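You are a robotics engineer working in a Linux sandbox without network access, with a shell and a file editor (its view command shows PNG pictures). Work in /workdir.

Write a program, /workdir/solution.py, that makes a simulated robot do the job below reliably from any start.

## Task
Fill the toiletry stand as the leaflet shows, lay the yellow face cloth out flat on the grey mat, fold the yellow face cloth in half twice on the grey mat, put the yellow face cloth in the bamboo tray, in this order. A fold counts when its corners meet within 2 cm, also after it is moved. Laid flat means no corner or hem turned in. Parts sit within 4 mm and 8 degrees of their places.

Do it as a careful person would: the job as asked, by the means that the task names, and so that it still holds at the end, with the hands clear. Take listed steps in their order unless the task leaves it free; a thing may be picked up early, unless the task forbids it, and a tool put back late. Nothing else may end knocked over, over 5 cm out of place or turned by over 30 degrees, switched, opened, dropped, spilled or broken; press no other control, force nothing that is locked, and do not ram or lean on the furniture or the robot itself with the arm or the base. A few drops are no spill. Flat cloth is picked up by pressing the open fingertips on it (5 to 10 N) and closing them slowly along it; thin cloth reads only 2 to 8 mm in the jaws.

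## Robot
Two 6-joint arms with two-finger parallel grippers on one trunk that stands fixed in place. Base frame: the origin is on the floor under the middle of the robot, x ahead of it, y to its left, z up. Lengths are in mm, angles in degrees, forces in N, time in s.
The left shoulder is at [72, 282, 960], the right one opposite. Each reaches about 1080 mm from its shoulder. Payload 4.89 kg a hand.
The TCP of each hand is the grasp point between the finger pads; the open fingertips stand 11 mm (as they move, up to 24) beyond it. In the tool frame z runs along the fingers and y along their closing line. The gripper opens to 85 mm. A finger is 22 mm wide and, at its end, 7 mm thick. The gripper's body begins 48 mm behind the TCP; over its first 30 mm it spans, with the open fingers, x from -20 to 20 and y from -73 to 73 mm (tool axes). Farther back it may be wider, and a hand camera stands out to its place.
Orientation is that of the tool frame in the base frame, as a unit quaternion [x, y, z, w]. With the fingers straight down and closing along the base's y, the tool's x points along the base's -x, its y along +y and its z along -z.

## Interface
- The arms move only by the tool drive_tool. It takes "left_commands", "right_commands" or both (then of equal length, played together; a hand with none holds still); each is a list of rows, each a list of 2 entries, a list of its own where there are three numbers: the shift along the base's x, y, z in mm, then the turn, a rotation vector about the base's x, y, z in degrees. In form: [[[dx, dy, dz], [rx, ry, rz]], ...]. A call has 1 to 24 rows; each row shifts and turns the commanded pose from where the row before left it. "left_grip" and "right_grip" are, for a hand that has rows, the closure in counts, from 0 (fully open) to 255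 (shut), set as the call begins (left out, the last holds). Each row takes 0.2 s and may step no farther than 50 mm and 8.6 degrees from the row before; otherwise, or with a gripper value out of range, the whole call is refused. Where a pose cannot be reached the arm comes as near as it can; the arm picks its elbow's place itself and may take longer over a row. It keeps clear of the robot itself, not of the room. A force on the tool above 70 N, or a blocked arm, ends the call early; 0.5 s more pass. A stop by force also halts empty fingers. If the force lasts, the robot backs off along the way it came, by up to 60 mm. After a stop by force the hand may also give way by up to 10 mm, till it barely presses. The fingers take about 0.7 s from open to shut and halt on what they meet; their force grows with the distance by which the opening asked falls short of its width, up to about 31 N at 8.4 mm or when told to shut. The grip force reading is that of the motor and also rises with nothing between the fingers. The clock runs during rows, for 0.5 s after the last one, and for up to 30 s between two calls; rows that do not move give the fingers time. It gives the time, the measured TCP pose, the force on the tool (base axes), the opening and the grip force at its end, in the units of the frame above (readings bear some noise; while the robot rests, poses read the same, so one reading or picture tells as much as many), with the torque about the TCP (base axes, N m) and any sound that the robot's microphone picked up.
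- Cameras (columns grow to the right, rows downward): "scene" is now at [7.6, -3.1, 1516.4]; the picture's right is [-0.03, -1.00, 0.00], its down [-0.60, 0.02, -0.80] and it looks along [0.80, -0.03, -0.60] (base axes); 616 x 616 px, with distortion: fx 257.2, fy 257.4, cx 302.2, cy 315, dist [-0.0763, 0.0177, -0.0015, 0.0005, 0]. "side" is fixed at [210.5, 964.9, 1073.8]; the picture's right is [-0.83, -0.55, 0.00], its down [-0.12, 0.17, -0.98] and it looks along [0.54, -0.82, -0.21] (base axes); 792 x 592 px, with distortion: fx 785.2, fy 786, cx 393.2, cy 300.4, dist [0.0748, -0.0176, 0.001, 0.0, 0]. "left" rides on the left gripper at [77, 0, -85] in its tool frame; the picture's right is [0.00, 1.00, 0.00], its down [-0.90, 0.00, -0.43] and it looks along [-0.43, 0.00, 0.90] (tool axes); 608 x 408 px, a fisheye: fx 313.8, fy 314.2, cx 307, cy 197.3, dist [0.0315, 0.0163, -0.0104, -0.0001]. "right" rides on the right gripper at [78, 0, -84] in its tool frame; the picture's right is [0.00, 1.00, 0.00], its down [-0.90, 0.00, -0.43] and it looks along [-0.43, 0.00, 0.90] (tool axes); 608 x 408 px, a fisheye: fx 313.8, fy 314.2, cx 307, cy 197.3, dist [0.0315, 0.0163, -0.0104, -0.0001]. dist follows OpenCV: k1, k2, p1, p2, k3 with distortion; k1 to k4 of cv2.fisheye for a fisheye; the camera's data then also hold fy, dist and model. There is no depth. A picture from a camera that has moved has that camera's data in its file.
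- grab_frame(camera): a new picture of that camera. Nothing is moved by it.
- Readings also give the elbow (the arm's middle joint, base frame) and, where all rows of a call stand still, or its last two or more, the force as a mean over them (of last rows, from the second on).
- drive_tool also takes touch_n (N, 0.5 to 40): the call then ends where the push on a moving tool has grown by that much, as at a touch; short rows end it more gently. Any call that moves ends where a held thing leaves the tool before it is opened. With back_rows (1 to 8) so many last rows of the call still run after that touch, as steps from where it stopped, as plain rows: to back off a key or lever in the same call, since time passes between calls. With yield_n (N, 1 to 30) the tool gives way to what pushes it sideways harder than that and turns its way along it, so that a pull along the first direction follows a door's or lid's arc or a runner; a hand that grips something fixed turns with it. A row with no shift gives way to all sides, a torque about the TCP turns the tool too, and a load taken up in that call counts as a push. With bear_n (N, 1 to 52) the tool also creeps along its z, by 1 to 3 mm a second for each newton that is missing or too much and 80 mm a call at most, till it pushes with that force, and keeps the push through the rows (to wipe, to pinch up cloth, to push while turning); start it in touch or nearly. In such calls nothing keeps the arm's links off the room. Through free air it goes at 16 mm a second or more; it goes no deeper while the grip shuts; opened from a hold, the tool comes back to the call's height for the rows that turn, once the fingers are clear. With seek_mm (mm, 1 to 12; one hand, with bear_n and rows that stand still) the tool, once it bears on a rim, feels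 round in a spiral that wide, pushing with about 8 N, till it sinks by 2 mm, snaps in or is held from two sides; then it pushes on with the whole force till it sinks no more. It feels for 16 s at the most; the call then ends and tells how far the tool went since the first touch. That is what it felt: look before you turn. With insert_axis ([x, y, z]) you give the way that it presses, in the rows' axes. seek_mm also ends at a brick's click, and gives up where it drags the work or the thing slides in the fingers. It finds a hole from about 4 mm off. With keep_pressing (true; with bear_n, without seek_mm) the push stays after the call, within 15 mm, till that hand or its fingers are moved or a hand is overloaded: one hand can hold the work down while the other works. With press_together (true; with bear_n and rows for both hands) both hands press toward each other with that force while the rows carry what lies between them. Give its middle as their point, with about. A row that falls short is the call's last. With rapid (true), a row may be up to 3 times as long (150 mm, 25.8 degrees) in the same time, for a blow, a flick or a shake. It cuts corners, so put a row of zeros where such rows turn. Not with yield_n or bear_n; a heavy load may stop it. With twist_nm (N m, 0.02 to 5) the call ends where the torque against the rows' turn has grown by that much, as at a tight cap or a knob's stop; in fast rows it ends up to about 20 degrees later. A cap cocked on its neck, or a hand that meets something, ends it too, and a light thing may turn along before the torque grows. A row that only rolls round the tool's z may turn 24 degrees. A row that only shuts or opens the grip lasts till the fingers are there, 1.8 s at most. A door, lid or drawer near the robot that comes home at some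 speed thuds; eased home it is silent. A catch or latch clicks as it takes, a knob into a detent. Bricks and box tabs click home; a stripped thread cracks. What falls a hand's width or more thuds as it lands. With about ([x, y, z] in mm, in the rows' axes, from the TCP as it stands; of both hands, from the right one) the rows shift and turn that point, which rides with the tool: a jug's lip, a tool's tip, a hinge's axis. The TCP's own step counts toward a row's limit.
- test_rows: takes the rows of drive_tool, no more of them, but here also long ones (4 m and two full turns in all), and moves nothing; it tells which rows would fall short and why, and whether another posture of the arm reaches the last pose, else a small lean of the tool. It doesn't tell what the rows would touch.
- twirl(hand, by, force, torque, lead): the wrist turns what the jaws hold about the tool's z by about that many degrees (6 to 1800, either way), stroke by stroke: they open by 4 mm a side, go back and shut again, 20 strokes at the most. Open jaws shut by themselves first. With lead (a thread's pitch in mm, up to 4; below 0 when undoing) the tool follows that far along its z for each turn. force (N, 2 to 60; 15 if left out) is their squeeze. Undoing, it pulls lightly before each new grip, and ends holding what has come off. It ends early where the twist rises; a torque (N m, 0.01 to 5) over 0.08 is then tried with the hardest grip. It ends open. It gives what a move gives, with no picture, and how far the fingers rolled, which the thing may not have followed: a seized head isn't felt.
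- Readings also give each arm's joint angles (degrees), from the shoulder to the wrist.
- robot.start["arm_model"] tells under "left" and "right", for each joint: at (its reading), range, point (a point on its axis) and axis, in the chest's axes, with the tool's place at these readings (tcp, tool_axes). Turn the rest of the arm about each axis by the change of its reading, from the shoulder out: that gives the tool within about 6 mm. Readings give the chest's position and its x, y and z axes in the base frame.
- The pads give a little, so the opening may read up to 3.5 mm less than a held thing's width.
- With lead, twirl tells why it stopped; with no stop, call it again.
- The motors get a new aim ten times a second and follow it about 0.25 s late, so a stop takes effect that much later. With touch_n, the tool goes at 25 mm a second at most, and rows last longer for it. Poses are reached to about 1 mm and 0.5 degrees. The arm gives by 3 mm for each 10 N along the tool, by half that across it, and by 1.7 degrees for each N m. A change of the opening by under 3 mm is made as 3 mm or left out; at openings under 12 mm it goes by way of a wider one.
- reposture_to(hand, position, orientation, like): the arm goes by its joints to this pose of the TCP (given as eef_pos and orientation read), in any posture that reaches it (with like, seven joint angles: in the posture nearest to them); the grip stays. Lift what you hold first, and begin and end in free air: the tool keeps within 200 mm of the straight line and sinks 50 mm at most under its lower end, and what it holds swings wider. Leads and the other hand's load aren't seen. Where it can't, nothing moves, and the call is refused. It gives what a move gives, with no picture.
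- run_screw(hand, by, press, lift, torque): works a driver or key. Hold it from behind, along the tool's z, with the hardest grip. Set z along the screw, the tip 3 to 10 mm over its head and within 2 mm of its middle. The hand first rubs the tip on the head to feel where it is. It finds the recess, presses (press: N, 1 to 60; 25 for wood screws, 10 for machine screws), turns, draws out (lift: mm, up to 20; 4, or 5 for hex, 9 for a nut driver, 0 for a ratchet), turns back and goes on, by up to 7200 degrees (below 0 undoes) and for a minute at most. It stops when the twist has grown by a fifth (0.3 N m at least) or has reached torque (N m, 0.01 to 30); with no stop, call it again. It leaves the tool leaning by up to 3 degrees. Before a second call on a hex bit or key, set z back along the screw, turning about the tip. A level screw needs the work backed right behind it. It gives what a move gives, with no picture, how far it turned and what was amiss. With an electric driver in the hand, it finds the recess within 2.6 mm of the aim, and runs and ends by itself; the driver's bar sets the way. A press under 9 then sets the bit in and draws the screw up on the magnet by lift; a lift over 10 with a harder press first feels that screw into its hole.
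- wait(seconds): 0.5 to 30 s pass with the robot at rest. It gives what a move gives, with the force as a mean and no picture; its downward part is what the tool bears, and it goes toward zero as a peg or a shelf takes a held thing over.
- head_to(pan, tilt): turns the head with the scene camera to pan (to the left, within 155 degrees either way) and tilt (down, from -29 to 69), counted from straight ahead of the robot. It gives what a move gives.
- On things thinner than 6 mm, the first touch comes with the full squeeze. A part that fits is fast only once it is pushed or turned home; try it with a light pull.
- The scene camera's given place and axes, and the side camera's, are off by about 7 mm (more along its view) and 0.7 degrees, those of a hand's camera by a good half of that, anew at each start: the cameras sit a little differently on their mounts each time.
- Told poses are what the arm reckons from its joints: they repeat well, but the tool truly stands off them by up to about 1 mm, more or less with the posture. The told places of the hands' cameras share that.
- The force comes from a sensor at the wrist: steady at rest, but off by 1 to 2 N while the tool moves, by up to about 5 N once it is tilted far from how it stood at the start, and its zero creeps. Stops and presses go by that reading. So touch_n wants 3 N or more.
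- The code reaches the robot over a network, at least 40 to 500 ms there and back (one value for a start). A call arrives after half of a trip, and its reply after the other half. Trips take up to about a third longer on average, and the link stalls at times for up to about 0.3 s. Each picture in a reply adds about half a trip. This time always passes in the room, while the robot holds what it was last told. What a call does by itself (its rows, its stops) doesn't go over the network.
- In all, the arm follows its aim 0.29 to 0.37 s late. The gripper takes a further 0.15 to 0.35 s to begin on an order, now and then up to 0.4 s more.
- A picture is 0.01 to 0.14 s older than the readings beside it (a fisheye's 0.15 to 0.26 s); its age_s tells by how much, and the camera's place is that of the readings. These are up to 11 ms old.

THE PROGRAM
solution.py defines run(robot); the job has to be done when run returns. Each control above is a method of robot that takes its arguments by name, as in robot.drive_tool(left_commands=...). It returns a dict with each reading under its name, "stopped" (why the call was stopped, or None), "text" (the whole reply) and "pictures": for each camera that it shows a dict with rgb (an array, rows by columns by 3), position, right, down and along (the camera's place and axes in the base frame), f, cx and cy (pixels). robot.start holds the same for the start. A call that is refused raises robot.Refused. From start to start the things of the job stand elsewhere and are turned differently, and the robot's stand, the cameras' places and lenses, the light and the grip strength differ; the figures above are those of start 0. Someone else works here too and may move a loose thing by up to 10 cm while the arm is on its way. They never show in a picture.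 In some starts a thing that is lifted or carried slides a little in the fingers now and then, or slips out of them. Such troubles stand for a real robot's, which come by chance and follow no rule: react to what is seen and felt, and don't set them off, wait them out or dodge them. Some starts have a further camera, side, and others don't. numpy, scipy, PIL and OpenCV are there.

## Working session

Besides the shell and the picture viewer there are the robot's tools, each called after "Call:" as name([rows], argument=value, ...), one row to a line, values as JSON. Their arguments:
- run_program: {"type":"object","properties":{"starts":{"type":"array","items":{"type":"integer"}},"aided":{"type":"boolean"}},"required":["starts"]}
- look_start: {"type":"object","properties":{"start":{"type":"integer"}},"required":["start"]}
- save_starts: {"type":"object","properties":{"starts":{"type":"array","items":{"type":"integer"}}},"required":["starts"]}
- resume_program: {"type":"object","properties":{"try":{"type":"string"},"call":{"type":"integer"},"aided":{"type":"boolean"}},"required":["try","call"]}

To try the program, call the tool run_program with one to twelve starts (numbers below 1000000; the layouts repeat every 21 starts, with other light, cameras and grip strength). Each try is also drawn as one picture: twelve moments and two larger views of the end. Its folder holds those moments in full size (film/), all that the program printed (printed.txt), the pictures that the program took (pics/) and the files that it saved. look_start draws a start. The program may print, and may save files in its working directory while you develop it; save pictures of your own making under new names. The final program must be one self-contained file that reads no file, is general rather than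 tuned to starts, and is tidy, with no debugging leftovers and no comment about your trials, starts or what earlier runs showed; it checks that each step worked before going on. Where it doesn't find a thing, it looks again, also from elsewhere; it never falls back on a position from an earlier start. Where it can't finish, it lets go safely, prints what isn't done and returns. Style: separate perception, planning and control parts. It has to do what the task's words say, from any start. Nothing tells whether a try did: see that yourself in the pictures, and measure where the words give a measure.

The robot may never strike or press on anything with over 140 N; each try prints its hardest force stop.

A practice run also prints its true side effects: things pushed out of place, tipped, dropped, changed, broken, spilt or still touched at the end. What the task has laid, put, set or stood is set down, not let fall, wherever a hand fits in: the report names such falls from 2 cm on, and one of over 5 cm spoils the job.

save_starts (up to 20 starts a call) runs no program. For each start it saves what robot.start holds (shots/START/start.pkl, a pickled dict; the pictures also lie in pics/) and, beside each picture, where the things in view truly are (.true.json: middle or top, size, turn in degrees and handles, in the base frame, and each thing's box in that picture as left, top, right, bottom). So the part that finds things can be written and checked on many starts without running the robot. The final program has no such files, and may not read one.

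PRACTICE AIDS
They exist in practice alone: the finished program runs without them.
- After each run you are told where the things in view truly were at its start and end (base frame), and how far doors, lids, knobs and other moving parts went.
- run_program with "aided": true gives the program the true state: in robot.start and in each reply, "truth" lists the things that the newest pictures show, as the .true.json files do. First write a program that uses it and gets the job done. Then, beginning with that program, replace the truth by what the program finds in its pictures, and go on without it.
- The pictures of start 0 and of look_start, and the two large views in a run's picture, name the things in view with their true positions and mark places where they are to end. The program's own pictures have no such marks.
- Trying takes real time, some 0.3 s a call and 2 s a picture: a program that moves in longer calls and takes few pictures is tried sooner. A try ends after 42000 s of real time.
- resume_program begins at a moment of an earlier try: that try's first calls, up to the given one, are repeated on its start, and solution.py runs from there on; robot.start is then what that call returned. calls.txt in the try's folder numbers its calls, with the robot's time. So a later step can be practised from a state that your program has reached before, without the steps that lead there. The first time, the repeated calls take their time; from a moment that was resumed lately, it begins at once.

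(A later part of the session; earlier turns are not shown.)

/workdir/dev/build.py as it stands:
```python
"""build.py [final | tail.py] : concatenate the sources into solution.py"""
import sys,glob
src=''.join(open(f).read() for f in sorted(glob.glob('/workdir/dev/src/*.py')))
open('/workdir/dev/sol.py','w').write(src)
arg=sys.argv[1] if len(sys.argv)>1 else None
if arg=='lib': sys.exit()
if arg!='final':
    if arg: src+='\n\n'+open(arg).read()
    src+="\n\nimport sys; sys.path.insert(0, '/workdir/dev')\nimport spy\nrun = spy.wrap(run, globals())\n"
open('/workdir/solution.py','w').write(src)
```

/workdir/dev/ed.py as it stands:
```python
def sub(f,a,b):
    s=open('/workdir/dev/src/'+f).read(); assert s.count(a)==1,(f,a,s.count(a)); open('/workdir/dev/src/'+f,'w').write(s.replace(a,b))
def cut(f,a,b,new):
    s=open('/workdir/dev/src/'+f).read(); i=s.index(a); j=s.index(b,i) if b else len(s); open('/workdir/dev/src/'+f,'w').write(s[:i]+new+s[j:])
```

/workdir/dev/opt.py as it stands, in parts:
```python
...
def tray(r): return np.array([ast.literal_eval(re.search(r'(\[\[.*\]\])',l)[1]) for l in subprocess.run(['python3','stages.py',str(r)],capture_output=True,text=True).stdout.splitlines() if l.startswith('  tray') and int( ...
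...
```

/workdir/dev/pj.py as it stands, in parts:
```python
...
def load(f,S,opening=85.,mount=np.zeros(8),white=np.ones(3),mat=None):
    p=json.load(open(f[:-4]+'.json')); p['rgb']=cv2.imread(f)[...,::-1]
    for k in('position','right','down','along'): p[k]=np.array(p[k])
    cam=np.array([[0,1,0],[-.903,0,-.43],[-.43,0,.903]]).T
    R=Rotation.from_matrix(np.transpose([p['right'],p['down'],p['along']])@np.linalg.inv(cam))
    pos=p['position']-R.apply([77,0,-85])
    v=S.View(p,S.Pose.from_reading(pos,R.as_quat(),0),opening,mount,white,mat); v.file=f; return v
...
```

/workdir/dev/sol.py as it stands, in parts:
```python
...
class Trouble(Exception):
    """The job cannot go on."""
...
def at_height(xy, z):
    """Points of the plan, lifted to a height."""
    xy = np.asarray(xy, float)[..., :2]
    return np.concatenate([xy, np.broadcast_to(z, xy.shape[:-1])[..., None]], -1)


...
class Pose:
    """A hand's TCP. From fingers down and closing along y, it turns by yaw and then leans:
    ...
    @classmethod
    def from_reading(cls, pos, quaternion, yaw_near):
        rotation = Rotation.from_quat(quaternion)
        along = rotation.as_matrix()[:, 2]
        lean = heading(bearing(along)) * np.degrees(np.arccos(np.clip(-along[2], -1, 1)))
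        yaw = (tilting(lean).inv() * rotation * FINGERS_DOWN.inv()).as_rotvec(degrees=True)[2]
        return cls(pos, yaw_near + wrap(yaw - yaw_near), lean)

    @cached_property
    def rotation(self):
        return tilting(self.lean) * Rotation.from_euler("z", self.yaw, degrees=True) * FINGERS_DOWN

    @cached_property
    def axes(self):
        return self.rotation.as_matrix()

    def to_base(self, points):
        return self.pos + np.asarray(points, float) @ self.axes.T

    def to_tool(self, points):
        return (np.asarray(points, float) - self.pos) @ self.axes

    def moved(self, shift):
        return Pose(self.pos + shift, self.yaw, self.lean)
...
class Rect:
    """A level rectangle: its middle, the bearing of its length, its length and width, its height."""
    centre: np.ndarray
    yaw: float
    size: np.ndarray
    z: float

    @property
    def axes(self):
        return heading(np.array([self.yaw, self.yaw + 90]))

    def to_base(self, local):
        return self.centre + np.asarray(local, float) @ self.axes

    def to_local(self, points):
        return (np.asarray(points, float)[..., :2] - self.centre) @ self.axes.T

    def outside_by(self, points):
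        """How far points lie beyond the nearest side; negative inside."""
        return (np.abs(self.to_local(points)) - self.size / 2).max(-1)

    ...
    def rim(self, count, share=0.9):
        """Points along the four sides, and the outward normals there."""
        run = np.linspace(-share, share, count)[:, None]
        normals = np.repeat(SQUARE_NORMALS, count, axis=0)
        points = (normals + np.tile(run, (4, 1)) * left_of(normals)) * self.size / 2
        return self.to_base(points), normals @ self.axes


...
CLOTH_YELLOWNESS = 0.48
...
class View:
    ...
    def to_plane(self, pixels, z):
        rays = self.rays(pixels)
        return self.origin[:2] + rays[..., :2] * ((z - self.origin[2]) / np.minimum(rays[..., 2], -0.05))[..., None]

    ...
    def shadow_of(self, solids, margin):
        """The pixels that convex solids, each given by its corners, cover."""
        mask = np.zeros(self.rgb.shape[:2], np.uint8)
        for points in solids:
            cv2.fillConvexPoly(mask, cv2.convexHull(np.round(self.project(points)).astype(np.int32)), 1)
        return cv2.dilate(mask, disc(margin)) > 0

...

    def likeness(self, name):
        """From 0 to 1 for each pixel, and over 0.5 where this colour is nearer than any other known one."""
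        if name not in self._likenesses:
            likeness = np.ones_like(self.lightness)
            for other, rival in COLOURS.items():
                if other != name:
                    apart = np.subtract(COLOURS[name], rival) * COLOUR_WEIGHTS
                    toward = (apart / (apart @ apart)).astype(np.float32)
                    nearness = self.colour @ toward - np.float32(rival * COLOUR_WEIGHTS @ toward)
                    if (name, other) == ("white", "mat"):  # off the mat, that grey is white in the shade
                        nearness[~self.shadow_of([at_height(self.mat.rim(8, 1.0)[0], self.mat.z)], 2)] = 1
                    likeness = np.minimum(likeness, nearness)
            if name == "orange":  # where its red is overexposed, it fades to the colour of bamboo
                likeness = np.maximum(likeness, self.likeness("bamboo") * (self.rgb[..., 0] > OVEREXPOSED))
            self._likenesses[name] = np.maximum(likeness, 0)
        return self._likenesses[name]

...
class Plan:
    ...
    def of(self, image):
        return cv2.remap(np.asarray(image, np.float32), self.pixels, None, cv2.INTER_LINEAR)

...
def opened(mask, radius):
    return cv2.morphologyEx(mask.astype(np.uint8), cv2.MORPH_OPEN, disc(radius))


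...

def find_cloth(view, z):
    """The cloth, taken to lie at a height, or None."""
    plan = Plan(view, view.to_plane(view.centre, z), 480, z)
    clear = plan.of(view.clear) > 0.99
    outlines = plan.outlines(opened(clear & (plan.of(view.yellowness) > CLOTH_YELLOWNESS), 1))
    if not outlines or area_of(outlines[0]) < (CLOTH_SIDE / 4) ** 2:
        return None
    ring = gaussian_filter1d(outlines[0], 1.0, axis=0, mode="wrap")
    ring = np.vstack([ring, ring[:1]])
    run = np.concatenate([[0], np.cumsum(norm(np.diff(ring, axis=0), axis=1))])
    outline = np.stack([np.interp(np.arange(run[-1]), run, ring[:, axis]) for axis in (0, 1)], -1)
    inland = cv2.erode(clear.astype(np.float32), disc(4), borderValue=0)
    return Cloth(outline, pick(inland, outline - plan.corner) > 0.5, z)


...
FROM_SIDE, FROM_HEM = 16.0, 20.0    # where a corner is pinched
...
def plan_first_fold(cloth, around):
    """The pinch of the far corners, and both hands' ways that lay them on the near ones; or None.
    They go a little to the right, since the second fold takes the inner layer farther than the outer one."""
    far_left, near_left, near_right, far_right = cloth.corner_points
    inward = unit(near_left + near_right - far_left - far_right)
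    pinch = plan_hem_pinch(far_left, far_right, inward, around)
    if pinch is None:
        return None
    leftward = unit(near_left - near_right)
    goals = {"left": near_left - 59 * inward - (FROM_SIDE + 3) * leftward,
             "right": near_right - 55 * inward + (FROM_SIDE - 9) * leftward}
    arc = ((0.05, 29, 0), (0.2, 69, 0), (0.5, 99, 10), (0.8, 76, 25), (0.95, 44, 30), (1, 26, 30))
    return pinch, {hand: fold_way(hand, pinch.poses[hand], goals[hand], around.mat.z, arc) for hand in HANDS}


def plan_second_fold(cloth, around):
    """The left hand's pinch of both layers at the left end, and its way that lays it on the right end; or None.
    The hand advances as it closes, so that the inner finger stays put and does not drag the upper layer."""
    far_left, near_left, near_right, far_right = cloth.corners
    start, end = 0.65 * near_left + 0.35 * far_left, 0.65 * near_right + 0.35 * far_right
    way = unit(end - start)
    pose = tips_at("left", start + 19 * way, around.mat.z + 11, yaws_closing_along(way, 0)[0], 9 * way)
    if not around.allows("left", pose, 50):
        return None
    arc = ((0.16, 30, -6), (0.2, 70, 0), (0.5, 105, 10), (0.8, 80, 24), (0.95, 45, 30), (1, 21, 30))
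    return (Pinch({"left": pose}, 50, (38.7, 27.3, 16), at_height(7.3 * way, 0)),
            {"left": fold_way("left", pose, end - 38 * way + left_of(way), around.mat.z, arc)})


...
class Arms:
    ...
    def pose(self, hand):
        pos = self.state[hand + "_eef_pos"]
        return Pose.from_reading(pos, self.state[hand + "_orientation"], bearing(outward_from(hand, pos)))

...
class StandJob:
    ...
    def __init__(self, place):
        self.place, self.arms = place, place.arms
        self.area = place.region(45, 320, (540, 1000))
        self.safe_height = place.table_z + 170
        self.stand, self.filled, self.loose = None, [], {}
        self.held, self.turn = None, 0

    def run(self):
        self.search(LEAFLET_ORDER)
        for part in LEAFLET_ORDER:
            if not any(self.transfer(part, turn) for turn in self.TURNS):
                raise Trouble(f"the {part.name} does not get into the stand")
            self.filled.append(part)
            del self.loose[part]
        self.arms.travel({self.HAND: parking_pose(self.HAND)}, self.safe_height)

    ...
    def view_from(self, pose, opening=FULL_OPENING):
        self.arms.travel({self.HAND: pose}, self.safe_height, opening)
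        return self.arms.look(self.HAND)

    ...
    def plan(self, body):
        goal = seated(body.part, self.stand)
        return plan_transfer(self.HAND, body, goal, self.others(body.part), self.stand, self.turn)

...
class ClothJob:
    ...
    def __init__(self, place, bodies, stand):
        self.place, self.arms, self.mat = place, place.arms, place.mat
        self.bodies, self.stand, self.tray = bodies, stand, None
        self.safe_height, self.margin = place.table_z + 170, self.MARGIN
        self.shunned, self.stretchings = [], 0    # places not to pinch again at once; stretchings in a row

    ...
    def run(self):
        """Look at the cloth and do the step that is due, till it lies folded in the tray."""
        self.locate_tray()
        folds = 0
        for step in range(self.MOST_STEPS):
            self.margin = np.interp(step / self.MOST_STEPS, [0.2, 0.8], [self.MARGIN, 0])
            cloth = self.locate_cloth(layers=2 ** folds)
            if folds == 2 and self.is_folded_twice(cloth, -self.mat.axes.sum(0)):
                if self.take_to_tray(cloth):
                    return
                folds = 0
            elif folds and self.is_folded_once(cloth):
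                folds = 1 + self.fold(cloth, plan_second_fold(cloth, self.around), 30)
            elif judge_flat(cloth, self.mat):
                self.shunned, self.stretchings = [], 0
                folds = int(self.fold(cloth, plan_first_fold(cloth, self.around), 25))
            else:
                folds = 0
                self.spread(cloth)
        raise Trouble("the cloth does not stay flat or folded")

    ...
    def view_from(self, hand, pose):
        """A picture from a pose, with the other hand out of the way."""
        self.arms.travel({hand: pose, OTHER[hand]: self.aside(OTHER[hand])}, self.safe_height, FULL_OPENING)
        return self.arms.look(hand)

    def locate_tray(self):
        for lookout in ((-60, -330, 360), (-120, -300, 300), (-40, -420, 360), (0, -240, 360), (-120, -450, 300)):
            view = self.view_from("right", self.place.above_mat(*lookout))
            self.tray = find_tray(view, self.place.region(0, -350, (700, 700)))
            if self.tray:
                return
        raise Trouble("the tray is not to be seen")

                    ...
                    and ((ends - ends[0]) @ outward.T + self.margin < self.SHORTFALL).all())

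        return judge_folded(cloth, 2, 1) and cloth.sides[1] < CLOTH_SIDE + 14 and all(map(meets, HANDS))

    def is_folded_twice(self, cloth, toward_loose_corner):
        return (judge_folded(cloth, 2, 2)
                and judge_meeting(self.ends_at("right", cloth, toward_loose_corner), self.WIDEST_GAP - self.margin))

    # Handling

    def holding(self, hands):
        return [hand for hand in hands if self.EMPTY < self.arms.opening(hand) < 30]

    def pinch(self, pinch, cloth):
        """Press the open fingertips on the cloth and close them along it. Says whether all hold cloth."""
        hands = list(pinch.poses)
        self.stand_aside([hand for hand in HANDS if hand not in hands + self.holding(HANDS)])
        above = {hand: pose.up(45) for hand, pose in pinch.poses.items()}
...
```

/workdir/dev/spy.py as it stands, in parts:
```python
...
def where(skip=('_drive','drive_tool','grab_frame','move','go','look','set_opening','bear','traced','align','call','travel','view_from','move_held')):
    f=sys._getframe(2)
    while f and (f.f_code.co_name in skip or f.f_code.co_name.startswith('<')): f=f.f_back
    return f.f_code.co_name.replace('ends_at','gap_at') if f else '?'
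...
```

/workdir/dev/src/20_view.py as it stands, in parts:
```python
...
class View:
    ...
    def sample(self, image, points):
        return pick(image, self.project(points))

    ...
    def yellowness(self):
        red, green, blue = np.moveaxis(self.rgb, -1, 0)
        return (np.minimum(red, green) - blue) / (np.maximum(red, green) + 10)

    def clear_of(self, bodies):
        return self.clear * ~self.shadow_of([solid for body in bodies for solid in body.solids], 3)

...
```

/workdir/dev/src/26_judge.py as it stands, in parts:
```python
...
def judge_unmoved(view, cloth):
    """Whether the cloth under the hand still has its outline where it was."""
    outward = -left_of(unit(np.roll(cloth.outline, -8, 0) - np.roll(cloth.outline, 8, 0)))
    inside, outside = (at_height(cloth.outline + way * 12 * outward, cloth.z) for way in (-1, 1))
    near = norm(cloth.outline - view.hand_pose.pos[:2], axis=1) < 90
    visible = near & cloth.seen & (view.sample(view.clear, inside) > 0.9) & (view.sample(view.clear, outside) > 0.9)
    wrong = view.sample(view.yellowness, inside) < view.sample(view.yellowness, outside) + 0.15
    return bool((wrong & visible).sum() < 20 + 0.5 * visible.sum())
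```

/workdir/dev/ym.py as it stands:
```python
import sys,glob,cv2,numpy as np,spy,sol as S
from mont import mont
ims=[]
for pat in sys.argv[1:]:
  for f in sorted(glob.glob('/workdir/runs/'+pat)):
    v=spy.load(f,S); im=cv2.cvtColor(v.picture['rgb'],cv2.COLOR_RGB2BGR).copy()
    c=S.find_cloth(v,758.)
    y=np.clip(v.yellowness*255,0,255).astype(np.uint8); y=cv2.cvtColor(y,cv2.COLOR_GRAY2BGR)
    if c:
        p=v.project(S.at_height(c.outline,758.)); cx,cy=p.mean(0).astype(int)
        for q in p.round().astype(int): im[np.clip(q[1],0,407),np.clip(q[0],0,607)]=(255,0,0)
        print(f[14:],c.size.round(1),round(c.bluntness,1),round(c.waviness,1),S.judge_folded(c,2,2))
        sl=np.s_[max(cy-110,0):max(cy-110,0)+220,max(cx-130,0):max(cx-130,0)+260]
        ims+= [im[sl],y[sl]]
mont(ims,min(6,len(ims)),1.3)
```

View /tmp/m.png

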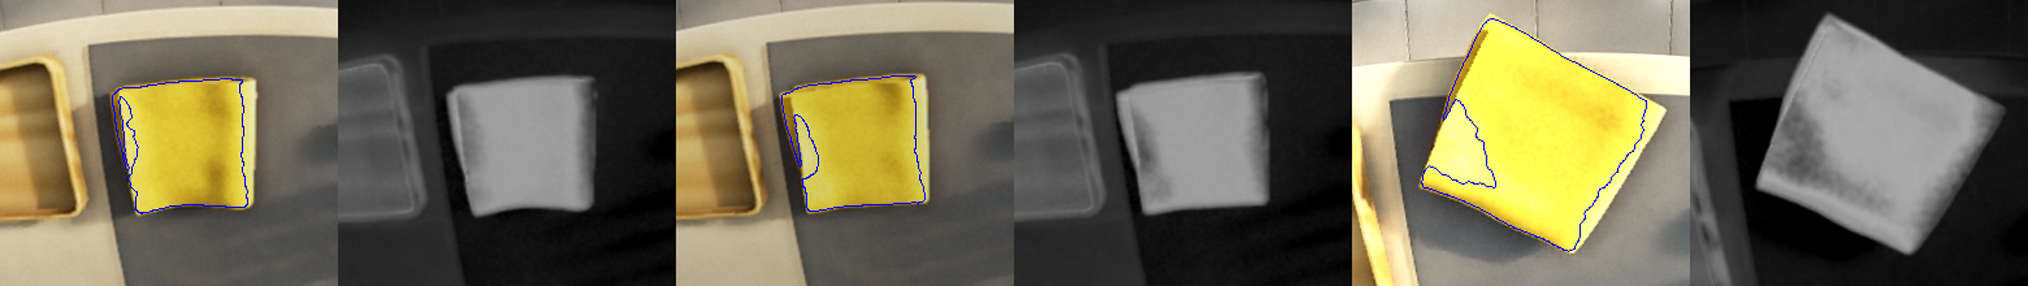

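```bash
cd /workdir/dev; cp sol.py sol_old.py; python3 - <<'E'
from ed import *
sub('20_view.py','''    def likeness(self, name):
''','''    @cached_property
    def beyond_mat(self):
        """How far beyond the mat's edge each pixel looks; negative on the mat."""
        rows, columns = np.indices(self.lightness.shape)
        return self.mat.outside_by(self.to_plane(np.dstack([columns, rows]), self.mat.z))

    def likeness(self, name):
''')
sub('20_view.py','nearness[~self.shadow_of([at_height(self.mat.rim(8, 1.0)[0], self.mat.z)], 2)] = 1','nearness[self.beyond_mat > 2] = 1')
sub('24_cloth.py','''def find_cloth(view, z):
''','''def cloth_mask(plan):
    """Where a plan shows the cloth: what is yellow and, on the mat, what glare has bleached to a lighter yellow."""
    yellowness, lightness = plan.of(plan.view.yellowness), plan.of(plan.view.lightness)
    yellow = yellowness > CLOTH_YELLOWNESS
    if not yellow.any():
        return yellow
    bleached = (yellowness > CLOTH_YELLOWNESS / 3) & (lightness > np.percentile(lightness[yellow], 75))
    return yellow | (bleached & (plan.of(plan.view.beyond_mat) < -6))


def find_cloth(view, z):
''')
sub('24_cloth.py','opened(clear & (plan.of(view.yellowness) > CLOTH_YELLOWNESS), 1)','opened(clear & cloth_mask(plan), 1)')
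E
python3 build.py lib; python3 ym.py '089_start1084/v398*' '089_start1084/v475*' '089_start1084/v676*' '089_start1098/v263*'
cat > cmpc.py <<'E'
import sys,glob,numpy as np,spy,sol as S,sol_old as O
from multiprocessing import Pool
fs=[f for r in sys.argv[1:] for p in ('locate_cloth','pick_folded','unfurl','gap_at') for f in sorted(glob.glob(f'/workdir/runs/{r}_*/v*_{p}.pkl'))]
def one(f):
    a,b=S.find_cloth(spy.load(f,S),752.),O.find_cloth(spy.load(f,O),752.)
    if a is None or b is None: return f,0 if a is b else 999
    from scipy.spatial import cKDTree as T
    return f,max(T(a.outline).query(b.outline)[0].max(),T(b.outline).query(a.outline)[0].max())
print(len(fs))
with Pool(2) as p:
    for f,d in p.imap(one,fs):
        if d>2.5: print(f[14:],round(d,1),flush=True)
E
time python3 cmpc.py 089
```

```text
089_start1084/v398_locate_cloth.pkl [146.6 143.6] 5.4 7.9 True
089_start1084/v475_locate_cloth.pkl [145.2 153.1] 10.8 14.9 True
089_start1084/v676_pick_folded.pkl [141.3 144.2] 4.8 3.2 True
089_start1098/v263_pick_folded.pkl [129.1 118.3] 5.1 35.2 False
470
089_start1028/v266_locate_cloth.pkl 3.6
089_start1028/v392_locate_cloth.pkl 2.8
089_start1049/v278_locate_cloth.pkl 3.0
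089_start1055/v239_locate_cloth.pkl 2.7
089_start1084/v231_locate_cloth.pkl 15.7
089_start1084/v252_locate_cloth.pkl 26.9
089_start1084/v279_locate_cloth.pkl 11.2
089_start1084/v398_locate_cloth.pkl 20.2
089_start1084/v424_locate_cloth.pkl 45.9
089_start1084/v426_locate_cloth.pkl 48.5
089_start1084/v475_locate_cloth.pkl 22.3
089_start1084/v496_locate_cloth.pkl 41.6
089_start1084/v524_locate_cloth.pkl 7.8
089_start1084/v593_locate_cloth.pkl 4.1
089_start1084/v619_locate_cloth.pkl 43.0
089_start1084/v666_locate_cloth.pkl 12.4
089_start1084/v678_locate_cloth.pkl 37.9
089_start1084/v680_locate_cloth.pkl 16.6
089_start1084/v700_locate_cloth.pkl 51.2
089_start1084/v712_locate_cloth.pkl 56.2
089_start1084/v724_locate_cloth.pkl 52.6
089_start1084/v745_locate_cloth.pkl 19.6
089_start1084/v770_locate_cloth.pkl 6.6
089_start1084/v841_locate_cloth.pkl 3.9
089_start1084/v888_locate_cloth.pkl 16.6
089_start1098/v358_locate_cloth.pkl 2.9
089_start1098/v371_locate_cloth.pkl 2.8
089_start1103/v206_locate_cloth.pkl 2.8
089_start1084/v676_pick_folded.pkl 42.2
089_start1084/v898_pick_folded.pkl 17.0
089_start1028/v383_unfurl.pkl 3.6
089_start1055/v536_unfurl.pkl 4.0
089_start1084/v218_unfurl.pkl 43.0
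089_start1084/v243_unfurl.pkl 63.6
089_start1084/v265_unfurl.pkl 14.2
089_start1084/v336_unfurl.pkl 7.3
089_start1084/v410_unfurl.pkl 59.5
089_start1084/v487_unfurl.pkl 52.4
089_start1084/v509_unfurl.pkl 81.5
089_start1084/v578_unfurl.pkl 58.3
089_start1084/v606_unfurl.pkl 14.8
089_start1084/v691_unfurl.pkl 51.6
089_start1084/v736_unfurl.pkl 6.8
089_start1084/v827_unfurl.pkl 7.8
089_start1103/v307_unfurl.pkl 2.8
089_start1103/v330_unfurl.pkl 2.8
089_start1103/v431_unfurl.pkl 2.6
089_start1028/v344_gap_at.pkl 2.7
089_start1028/v641_gap_at.pkl 2.8
089_start1028/v769_gap_at.pkl 2.6
089_start1031/v242_gap_at.pkl 4.0
089_start1031/v260_gap_at.pkl 2.7
089_start1084/v380_gap_at.pkl 8.3
089_start1084/v457_gap_at.pkl 7.0
089_start1084/v668_gap_at.pkl 7.6
089_start1084/v870_gap_at.pkl 7.0
089_start1084/v890_gap_at.pkl 35.6
089_start1098/v255_gap_at.pkl 2.7
089_start1103/v268_gap_at.pkl 3.0
089_start1103/v392_gap_at.pkl 3.0
089_start1103/v514_gap_at.pkl 3.0
089_start1103/v684_gap_at.pkl 3.6
real	1m17.904s
user	2m16.339s
sys	0m15.776s
```

View /tmp/m.png

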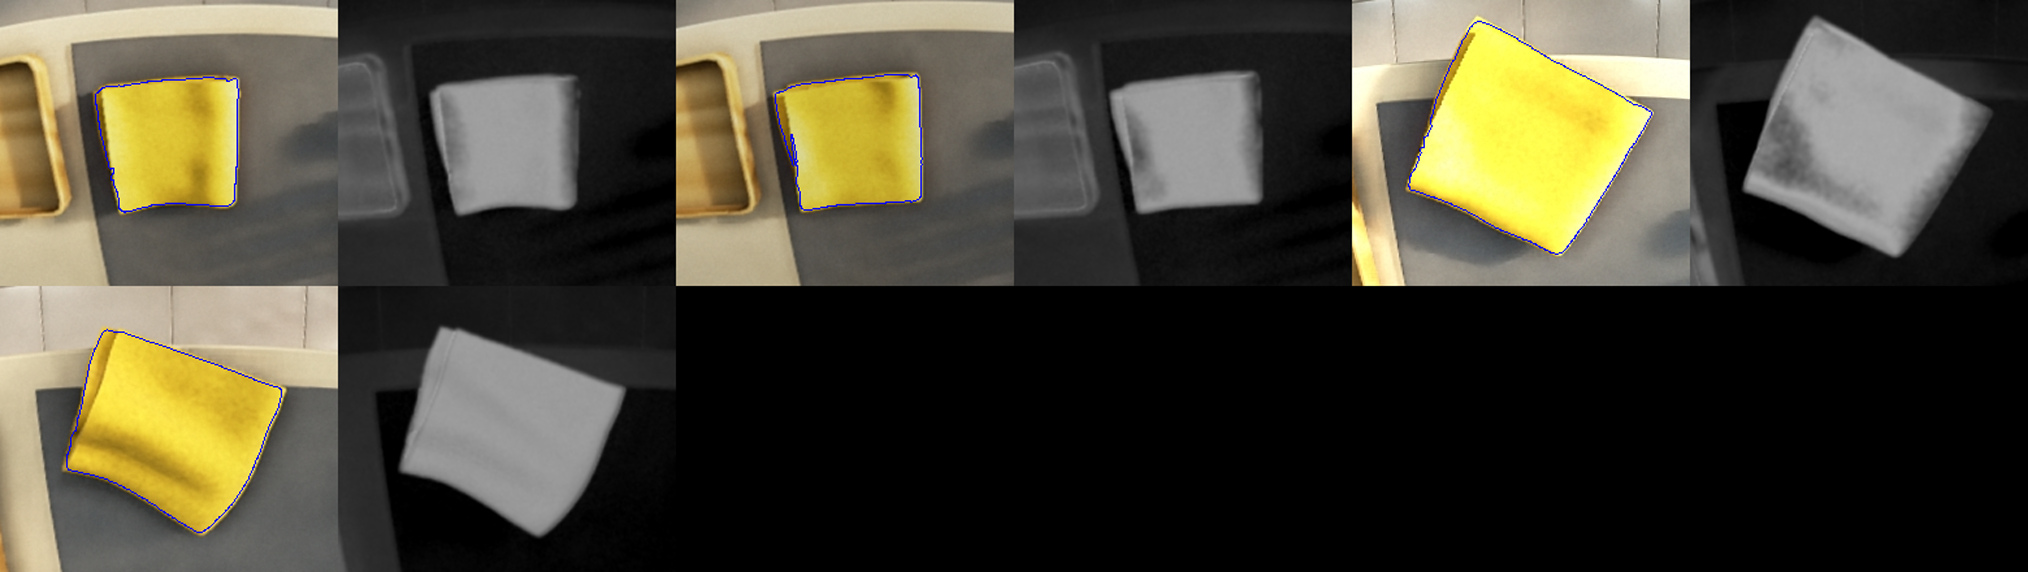

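```bash
cd /workdir/dev; python3 - <<'E'
from ed import *
cut('24_cloth.py','def cloth_mask(plan):','def find_cloth(view, z):','')
sub('24_cloth.py','opened(clear & cloth_mask(plan), 1)','opened(clear & (plan.of(view.yellowness) > CLOTH_YELLOWNESS), 1)')
sub('20_view.py','''        red, green, blue = np.moveaxis(self.rgb, -1, 0)
        return (np.minimum(red, green) - blue) / (np.maximum(red, green) + 10)
''','''        """Glare bleaches the cloth, so on the mat the picture's lightest pixels count as yellow even if pale."""
        red, green, blue = np.moveaxis(self.rgb, -1, 0)
        yellowness = (np.minimum(red, green) - blue) / (np.maximum(red, green) + 10)
        glaring = (green > 0.9 * np.percentile(green, 99.5)) & (self.beyond_mat < -6)
        return np.where(glaring & (yellowness > 0.1), np.maximum(yellowness, 1.3 * CLOTH_YELLOWNESS), yellowness)
''')
E
grep -n "yellowness\|\.mat = \|mat=None\|\.mat\b.*None" src/*.py | grep -v "^src/24\|^src/26" ; sed -n 1,60p src/50_job.py; sed -n 1,40p src/40_control.py
```

```text
src/20_view.py:20:        self.white, self.mat = white, mat
src/20_view.py:116:    def yellowness(self):
src/20_view.py:119:        yellowness = (np.minimum(red, green) - blue) / (np.maximum(red, green) + 10)
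src/20_view.py:121:        return np.where(glaring & (yellowness > 0.1), np.maximum(yellowness, 1.3 * CLOTH_YELLOWNESS), yellowness)
src/20_view.py:217:    clear, yellowness = plan.of(view.clear) > 0.5, plan.of(view.yellowness)
src/20_view.py:220:        for outline in plan.outlines(opened(clear & (yellowness < cast) & (lightness < level), 2))[:5]:
src/22_parts.py:230:    wood *= view.yellowness < CLOTH_YELLOWNESS
src/40_control.py:28:        self.white, self.mat = {hand: np.ones(3) for hand in HANDS}, None
src/50_job.py:16:        self.mat = self._locate_mat()
src/50_job.py:19:        arms.white, arms.mat = {hand: table_colour(views[hand], self.mat) for hand in HANDS}, self.mat
src/54_cloth.py:14:        self.place, self.arms, self.mat = place, place.arms, place.mat


# ======================================================================================================
# The job
# ======================================================================================================

def parking_pose(hand):
    return Pose([500, 480 * SIDE[hand], USUAL_TABLE_HEIGHT + 360])


class Workplace:
    """The arms with their cameras calibrated, the mat from which all searches start, and the table's edge."""

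    def __init__(self, arms):
        self.arms = arms
        self.mat = self._locate_mat()
        views = {hand: self._look_round_mat(hand) for hand in HANDS}
        self.mat, arms.mount = calibrate(views, self.mat)
        arms.white, arms.mat = {hand: table_colour(views[hand], self.mat) for hand in HANDS}, self.mat
        self.table_z = self.mat.z - MAT_THICKNESS
        for hand in HANDS:
            for view in views[hand]:
                view.white = arms.white[hand]
        self.edge = find_table_edge(views["left"] + views["right"], self.mat)

    def above_mat(self, x, y, height, yaw=0.0, lean=(0.0, 0.0)):
        return Pose(at_height(self.mat.centre + [x, y], self.mat.z + height), yaw, lean)

    def level_at(self, point):
        """The height of the mat or the table under a point."""
        return self.mat.z if self.mat.outside_by(point) < 0 else self.table_z

    def region(self, x, y, size):
        """A piece of the table, counted from the mat's middle."""
        return Rect(self.mat.centre + [x, y], 0.0, np.array(size, float), self.table_z)

    def _locate_mat(self):
        height = USUAL_TABLE_HEIGHT + 390
        self.arms.travel({"right": parking_pose("right")}, height - 30)
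        for x, y in ((660, 60), (660, 220), (660, -100), (560, 60), (760, 60)):
            self.arms.travel({"left": Pose([x, y, height], 0, (6, 0))}, height - 30, FULL_OPENING)
            mat = find_mat(self.arms.look("left"))
            if mat:
                return mat
        raise Trouble("the grey mat is not to be seen")

    def _look_round_mat(self, hand):
        side, views = SIDE[hand], []
        for x, y, height, yaw, lean in ((-110, 10, 375, 0, 6), (-100, 0, 190, 0, 0), (-20, -50, 250, 90, 0),
                                        (-60, 60, 220, -45, 25), (0, 100, 330, -90, 0), (30, 50, 220, -150, 0)):
            pose = self.above_mat(x, side * y, height, side * yaw, lean * heading(side * yaw))
            self.arms.go(hand, pose, opening=FULL_OPENING, settle=2)
            views.append(self.arms.look(hand))
        self.arms.go(hand, self.above_mat(-180, 350 * side, 350), parking_pose(hand))
        return views


# ======================================================================================================
# Control
# ======================================================================================================

STILL = [[0, 0, 0], [0, 0, 0]]
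LONGEST_CALL, LONGEST_TURN = 24, 7.0


def grip_counts(opening):
    return int(np.clip(round(255 * (1 - opening / FULL_OPENING)), 0, 255))


def rows_along(hand, start, goal, count):
    """The drive rows that take a hand to the goal in so many steps, and the pose where they end."""
    poses = [start] + [within_reach(hand, start.toward(goal, i / count)) for i in range(1, count + 1)]
    return [[(b.pos - a.pos).tolist(), (b.rotation * a.rotation.inv()).as_rotvec(degrees=True).tolist()]
            for a, b in zip(poses, poses[1:])], poses[-1]


class Arms:
    """Moves both arms and takes pictures with their cameras."""

    def __init__(self, robot):
        self.robot, self.state = robot, robot.start
        self.mount = {hand: np.zeros_like(MOUNT_SPREAD) for hand in HANDS}
        self.white, self.mat = {hand: np.ones(3) for hand in HANDS}, None

    def pose(self, hand):
        pos = self.state[hand + "_eef_pos"]
        return Pose.from_reading(pos, self.state[hand + "_orientation"], bearing(outward_from(hand, pos)))

    def opening(self, hand):
        return self.state[hand + "_grip_width"]

    def is_gripping(self, hand):
        return self.state[hand + "_gripper_force"] > 5 and self.opening(hand) > 1.5

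    def force(self, hand):
```

```bash
cd /workdir/dev; python3 - <<'E'
from ed import *
cut('20_view.py','        """Glare bleaches','    def clear_of','''        red, green, blue = np.moveaxis(self.rgb, -1, 0)
        return (np.minimum(red, green) - blue) / (np.maximum(red, green) + 10)

    @cached_property
    def unbleached(self):
        """The yellowness, made up where glare bleaches the cloth on the mat."""
        green = self.rgb[..., 1]
        bleached = (green > 0.9 * np.percentile(green, 99.5)) & (self.yellowness > 0.1) & (self.beyond_mat < -6)
        return np.where(bleached, np.maximum(self.yellowness, 1.1 * CLOTH_YELLOWNESS), self.yellowness)

''')
sub('24_cloth.py','plan.of(view.yellowness)','plan.of(view.unbleached)')
sub('26_judge.py','view.sample(view.yellowness, inside) < view.sample(view.yellowness, outside)','view.sample(view.unbleached, inside) < view.sample(view.unbleached, outside)')
E
python3 build.py lib; python3 ym.py '089_start1084/v398*' '089_start1084/v475*' '089_start1084/v676*' '089_start1084/v509*' '089_start1084/v890*' '089_start1084/v712*' '089_start1084/v912*' '089_start1084/v914*' '089_start1084/v668*';  python3 cmpc.py 089 | grep -v 1084
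```

```text
089_start1084/v398_locate_cloth.pkl [146.7 142.6] 5.5 8.0 True
089_start1084/v475_locate_cloth.pkl [145.1 153.4] 10.4 14.9 True
089_start1084/v676_pick_folded.pkl [141.2 144.1] 4.8 3.2 True
089_start1084/v509_unfurl.pkl [2939.4 3132. ] 5777.4 112.3 False
089_start1084/v890_gap_at.pkl [114.3 118.7] 9.7 31.0 False
089_start1084/v712_locate_cloth.pkl [106.7 132.4] 5.5 51.2 False
089_start1084/v912_take_to_tray.pkl [159.2 132.9] 5.8 12.1 True
089_start1084/v914_gap_at.pkl [115.3 121.2] 8.8 27.3 False
089_start1084/v668_gap_at.pkl [108.9 127. ] 10.5 29.3 False
470
```

View /tmp/m.png

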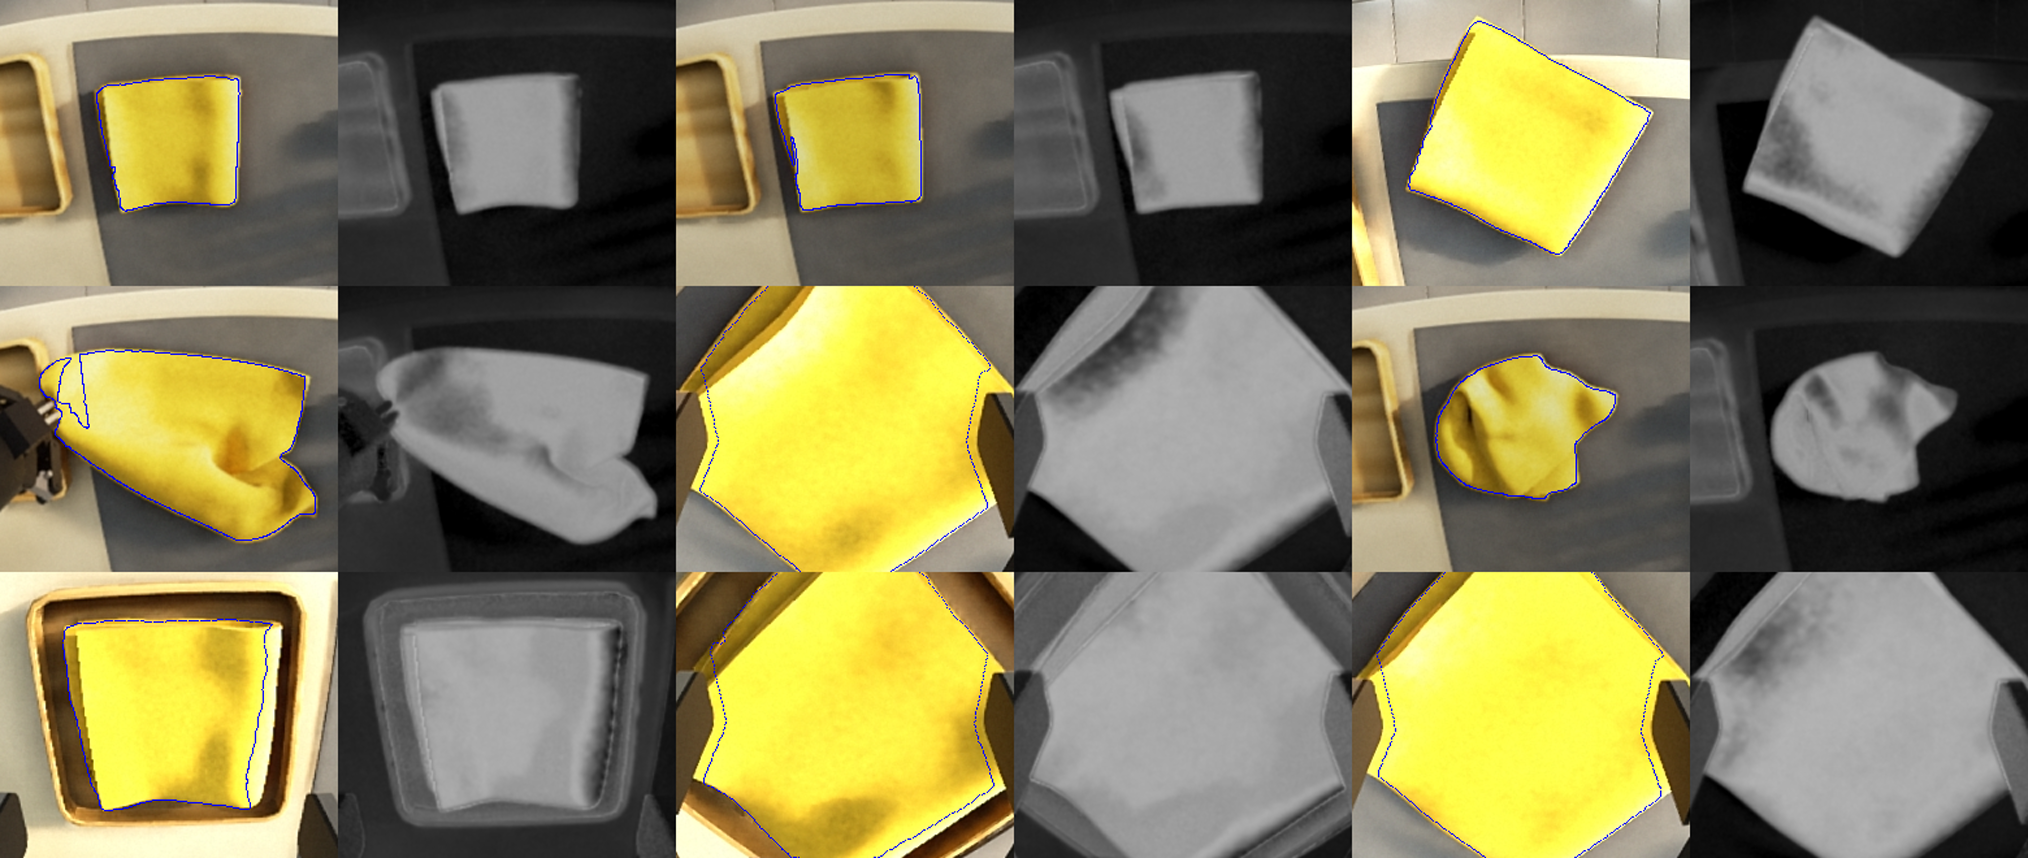

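```bash
cd /workdir/dev; python3 - <<'E'
from ed import *
sub('32_plan_cloth.py','near_left - 59 * inward - (FROM_SIDE + 3) * leftward','near_left - 57.5 * inward - (FROM_SIDE + 4.5) * leftward')
sub('32_plan_cloth.py','near_right - 55 * inward + (FROM_SIDE - 9) * leftward','near_right - 53.5 * inward + (FROM_SIDE - 10.5) * leftward')
sub('32_plan_cloth.py','end - 38 * way','end - 36 * way')
sub('54_cloth.py','''            self.margin = np.interp(step / self.MOST_STEPS, [0.2, 0.8], [self.MARGIN, 0])
''','''            self.spent = step / self.MOST_STEPS
''')
sub('54_cloth.py','''        self.safe_height, self.margin = place.table_z + 170, self.MARGIN
''','''        self.safe_height = place.table_z + 170
        self.spent = 0.0                          # the share of the steps that is used up
''')
sub('54_cloth.py','''    def run(self):
''','''    @property
    def margin(self):
        return np.interp(self.spent, [0.15, 0.6], [self.MARGIN, 0])

    def run(self):
''')
sub('54_cloth.py','''        self.locate_tray()
        view = self.view_from("right", Pose(at_height(self.tray.centre - [50, 0], self.tray.z + 185)))
        cloth = find_cloth(view, self.tray.z - 5)
        return bool(cloth and self.tray.outside_by(cloth.outline).max() < 0 and self.is_folded_twice(cloth, -pose.lean))
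''','''        if self.lies_in_tray(-pose.lean):
            return True
        if self.spent > 0.8:  # too late to begin anew
            raise Trouble("the cloth is laid in the tray, but is not seen to lie well folded there")
        return False
''')
sub('54_cloth.py','''    # Handling
''','''    def lies_in_tray(self, toward_loose_corner):
        self.locate_tray()
        view = self.view_from("right", Pose(at_height(self.tray.centre - [50, 0], self.tray.z + 185)))
        cloth = find_cloth(view, self.tray.z - 5)
        return (cloth is not None and self.tray.outside_by(cloth.outline).max() < 0
                and self.is_folded_twice(cloth, toward_loose_corner))

    # Handling
''')
E
python3 build.py final; awk 'length>123' sol.py; python3 -m pyflakes sol.py 2>&1 | head; cat bench.py | head -40; for d in ../runs/089_*; do grep -c "look left locate_cloth" $d/log.txt; done | tr '\n' ' '
```

```text
python3.13: No module named pyflakes
import sol as S,spy,numpy as np,glob,pickle,os
from dataclasses import replace
NAMES={'mug':'tooth mug','lotion bottle':'lotion bottle','shower gel bottle':'shower gel bottle','shampoo bottle':'shampoo bottle','soap dish':'footed soap dish','soap':'round guest soap'}
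def cases(kind,runs=('022','048'),parts=None):
    for r in runs:
        for f in sorted(glob.glob(f'/workdir/runs/{r}_*/v*_{kind}.pkl')):
            v=spy.load(f,S); best=None
            B={p:S.standing(p,v.truth[NAMES[p.name]]['centre'][:2],v.truth[NAMES[p.name]]['foot_top_z'][0]) for p in S.LEAFLET_ORDER if NAMES[p.name] in v.truth and v.truth[NAMES[p.name]]['tilt']<3}
            if not B: continue
            p=min(B,key=lambda p:np.linalg.norm(B[p].foot[:2]-v.hand_pose.pos[:2])-(5 if p is S.SOAP else 0))
            if np.linalg.norm(B[p].foot[:2]-v.hand_pose.pos[:2])>15 or (parts and p not in parts): continue
            yield v,B[p],[b for q,b in B.items() if q is not p]
5 34 6 6 60 26 6 5 40 14 27 19 
```

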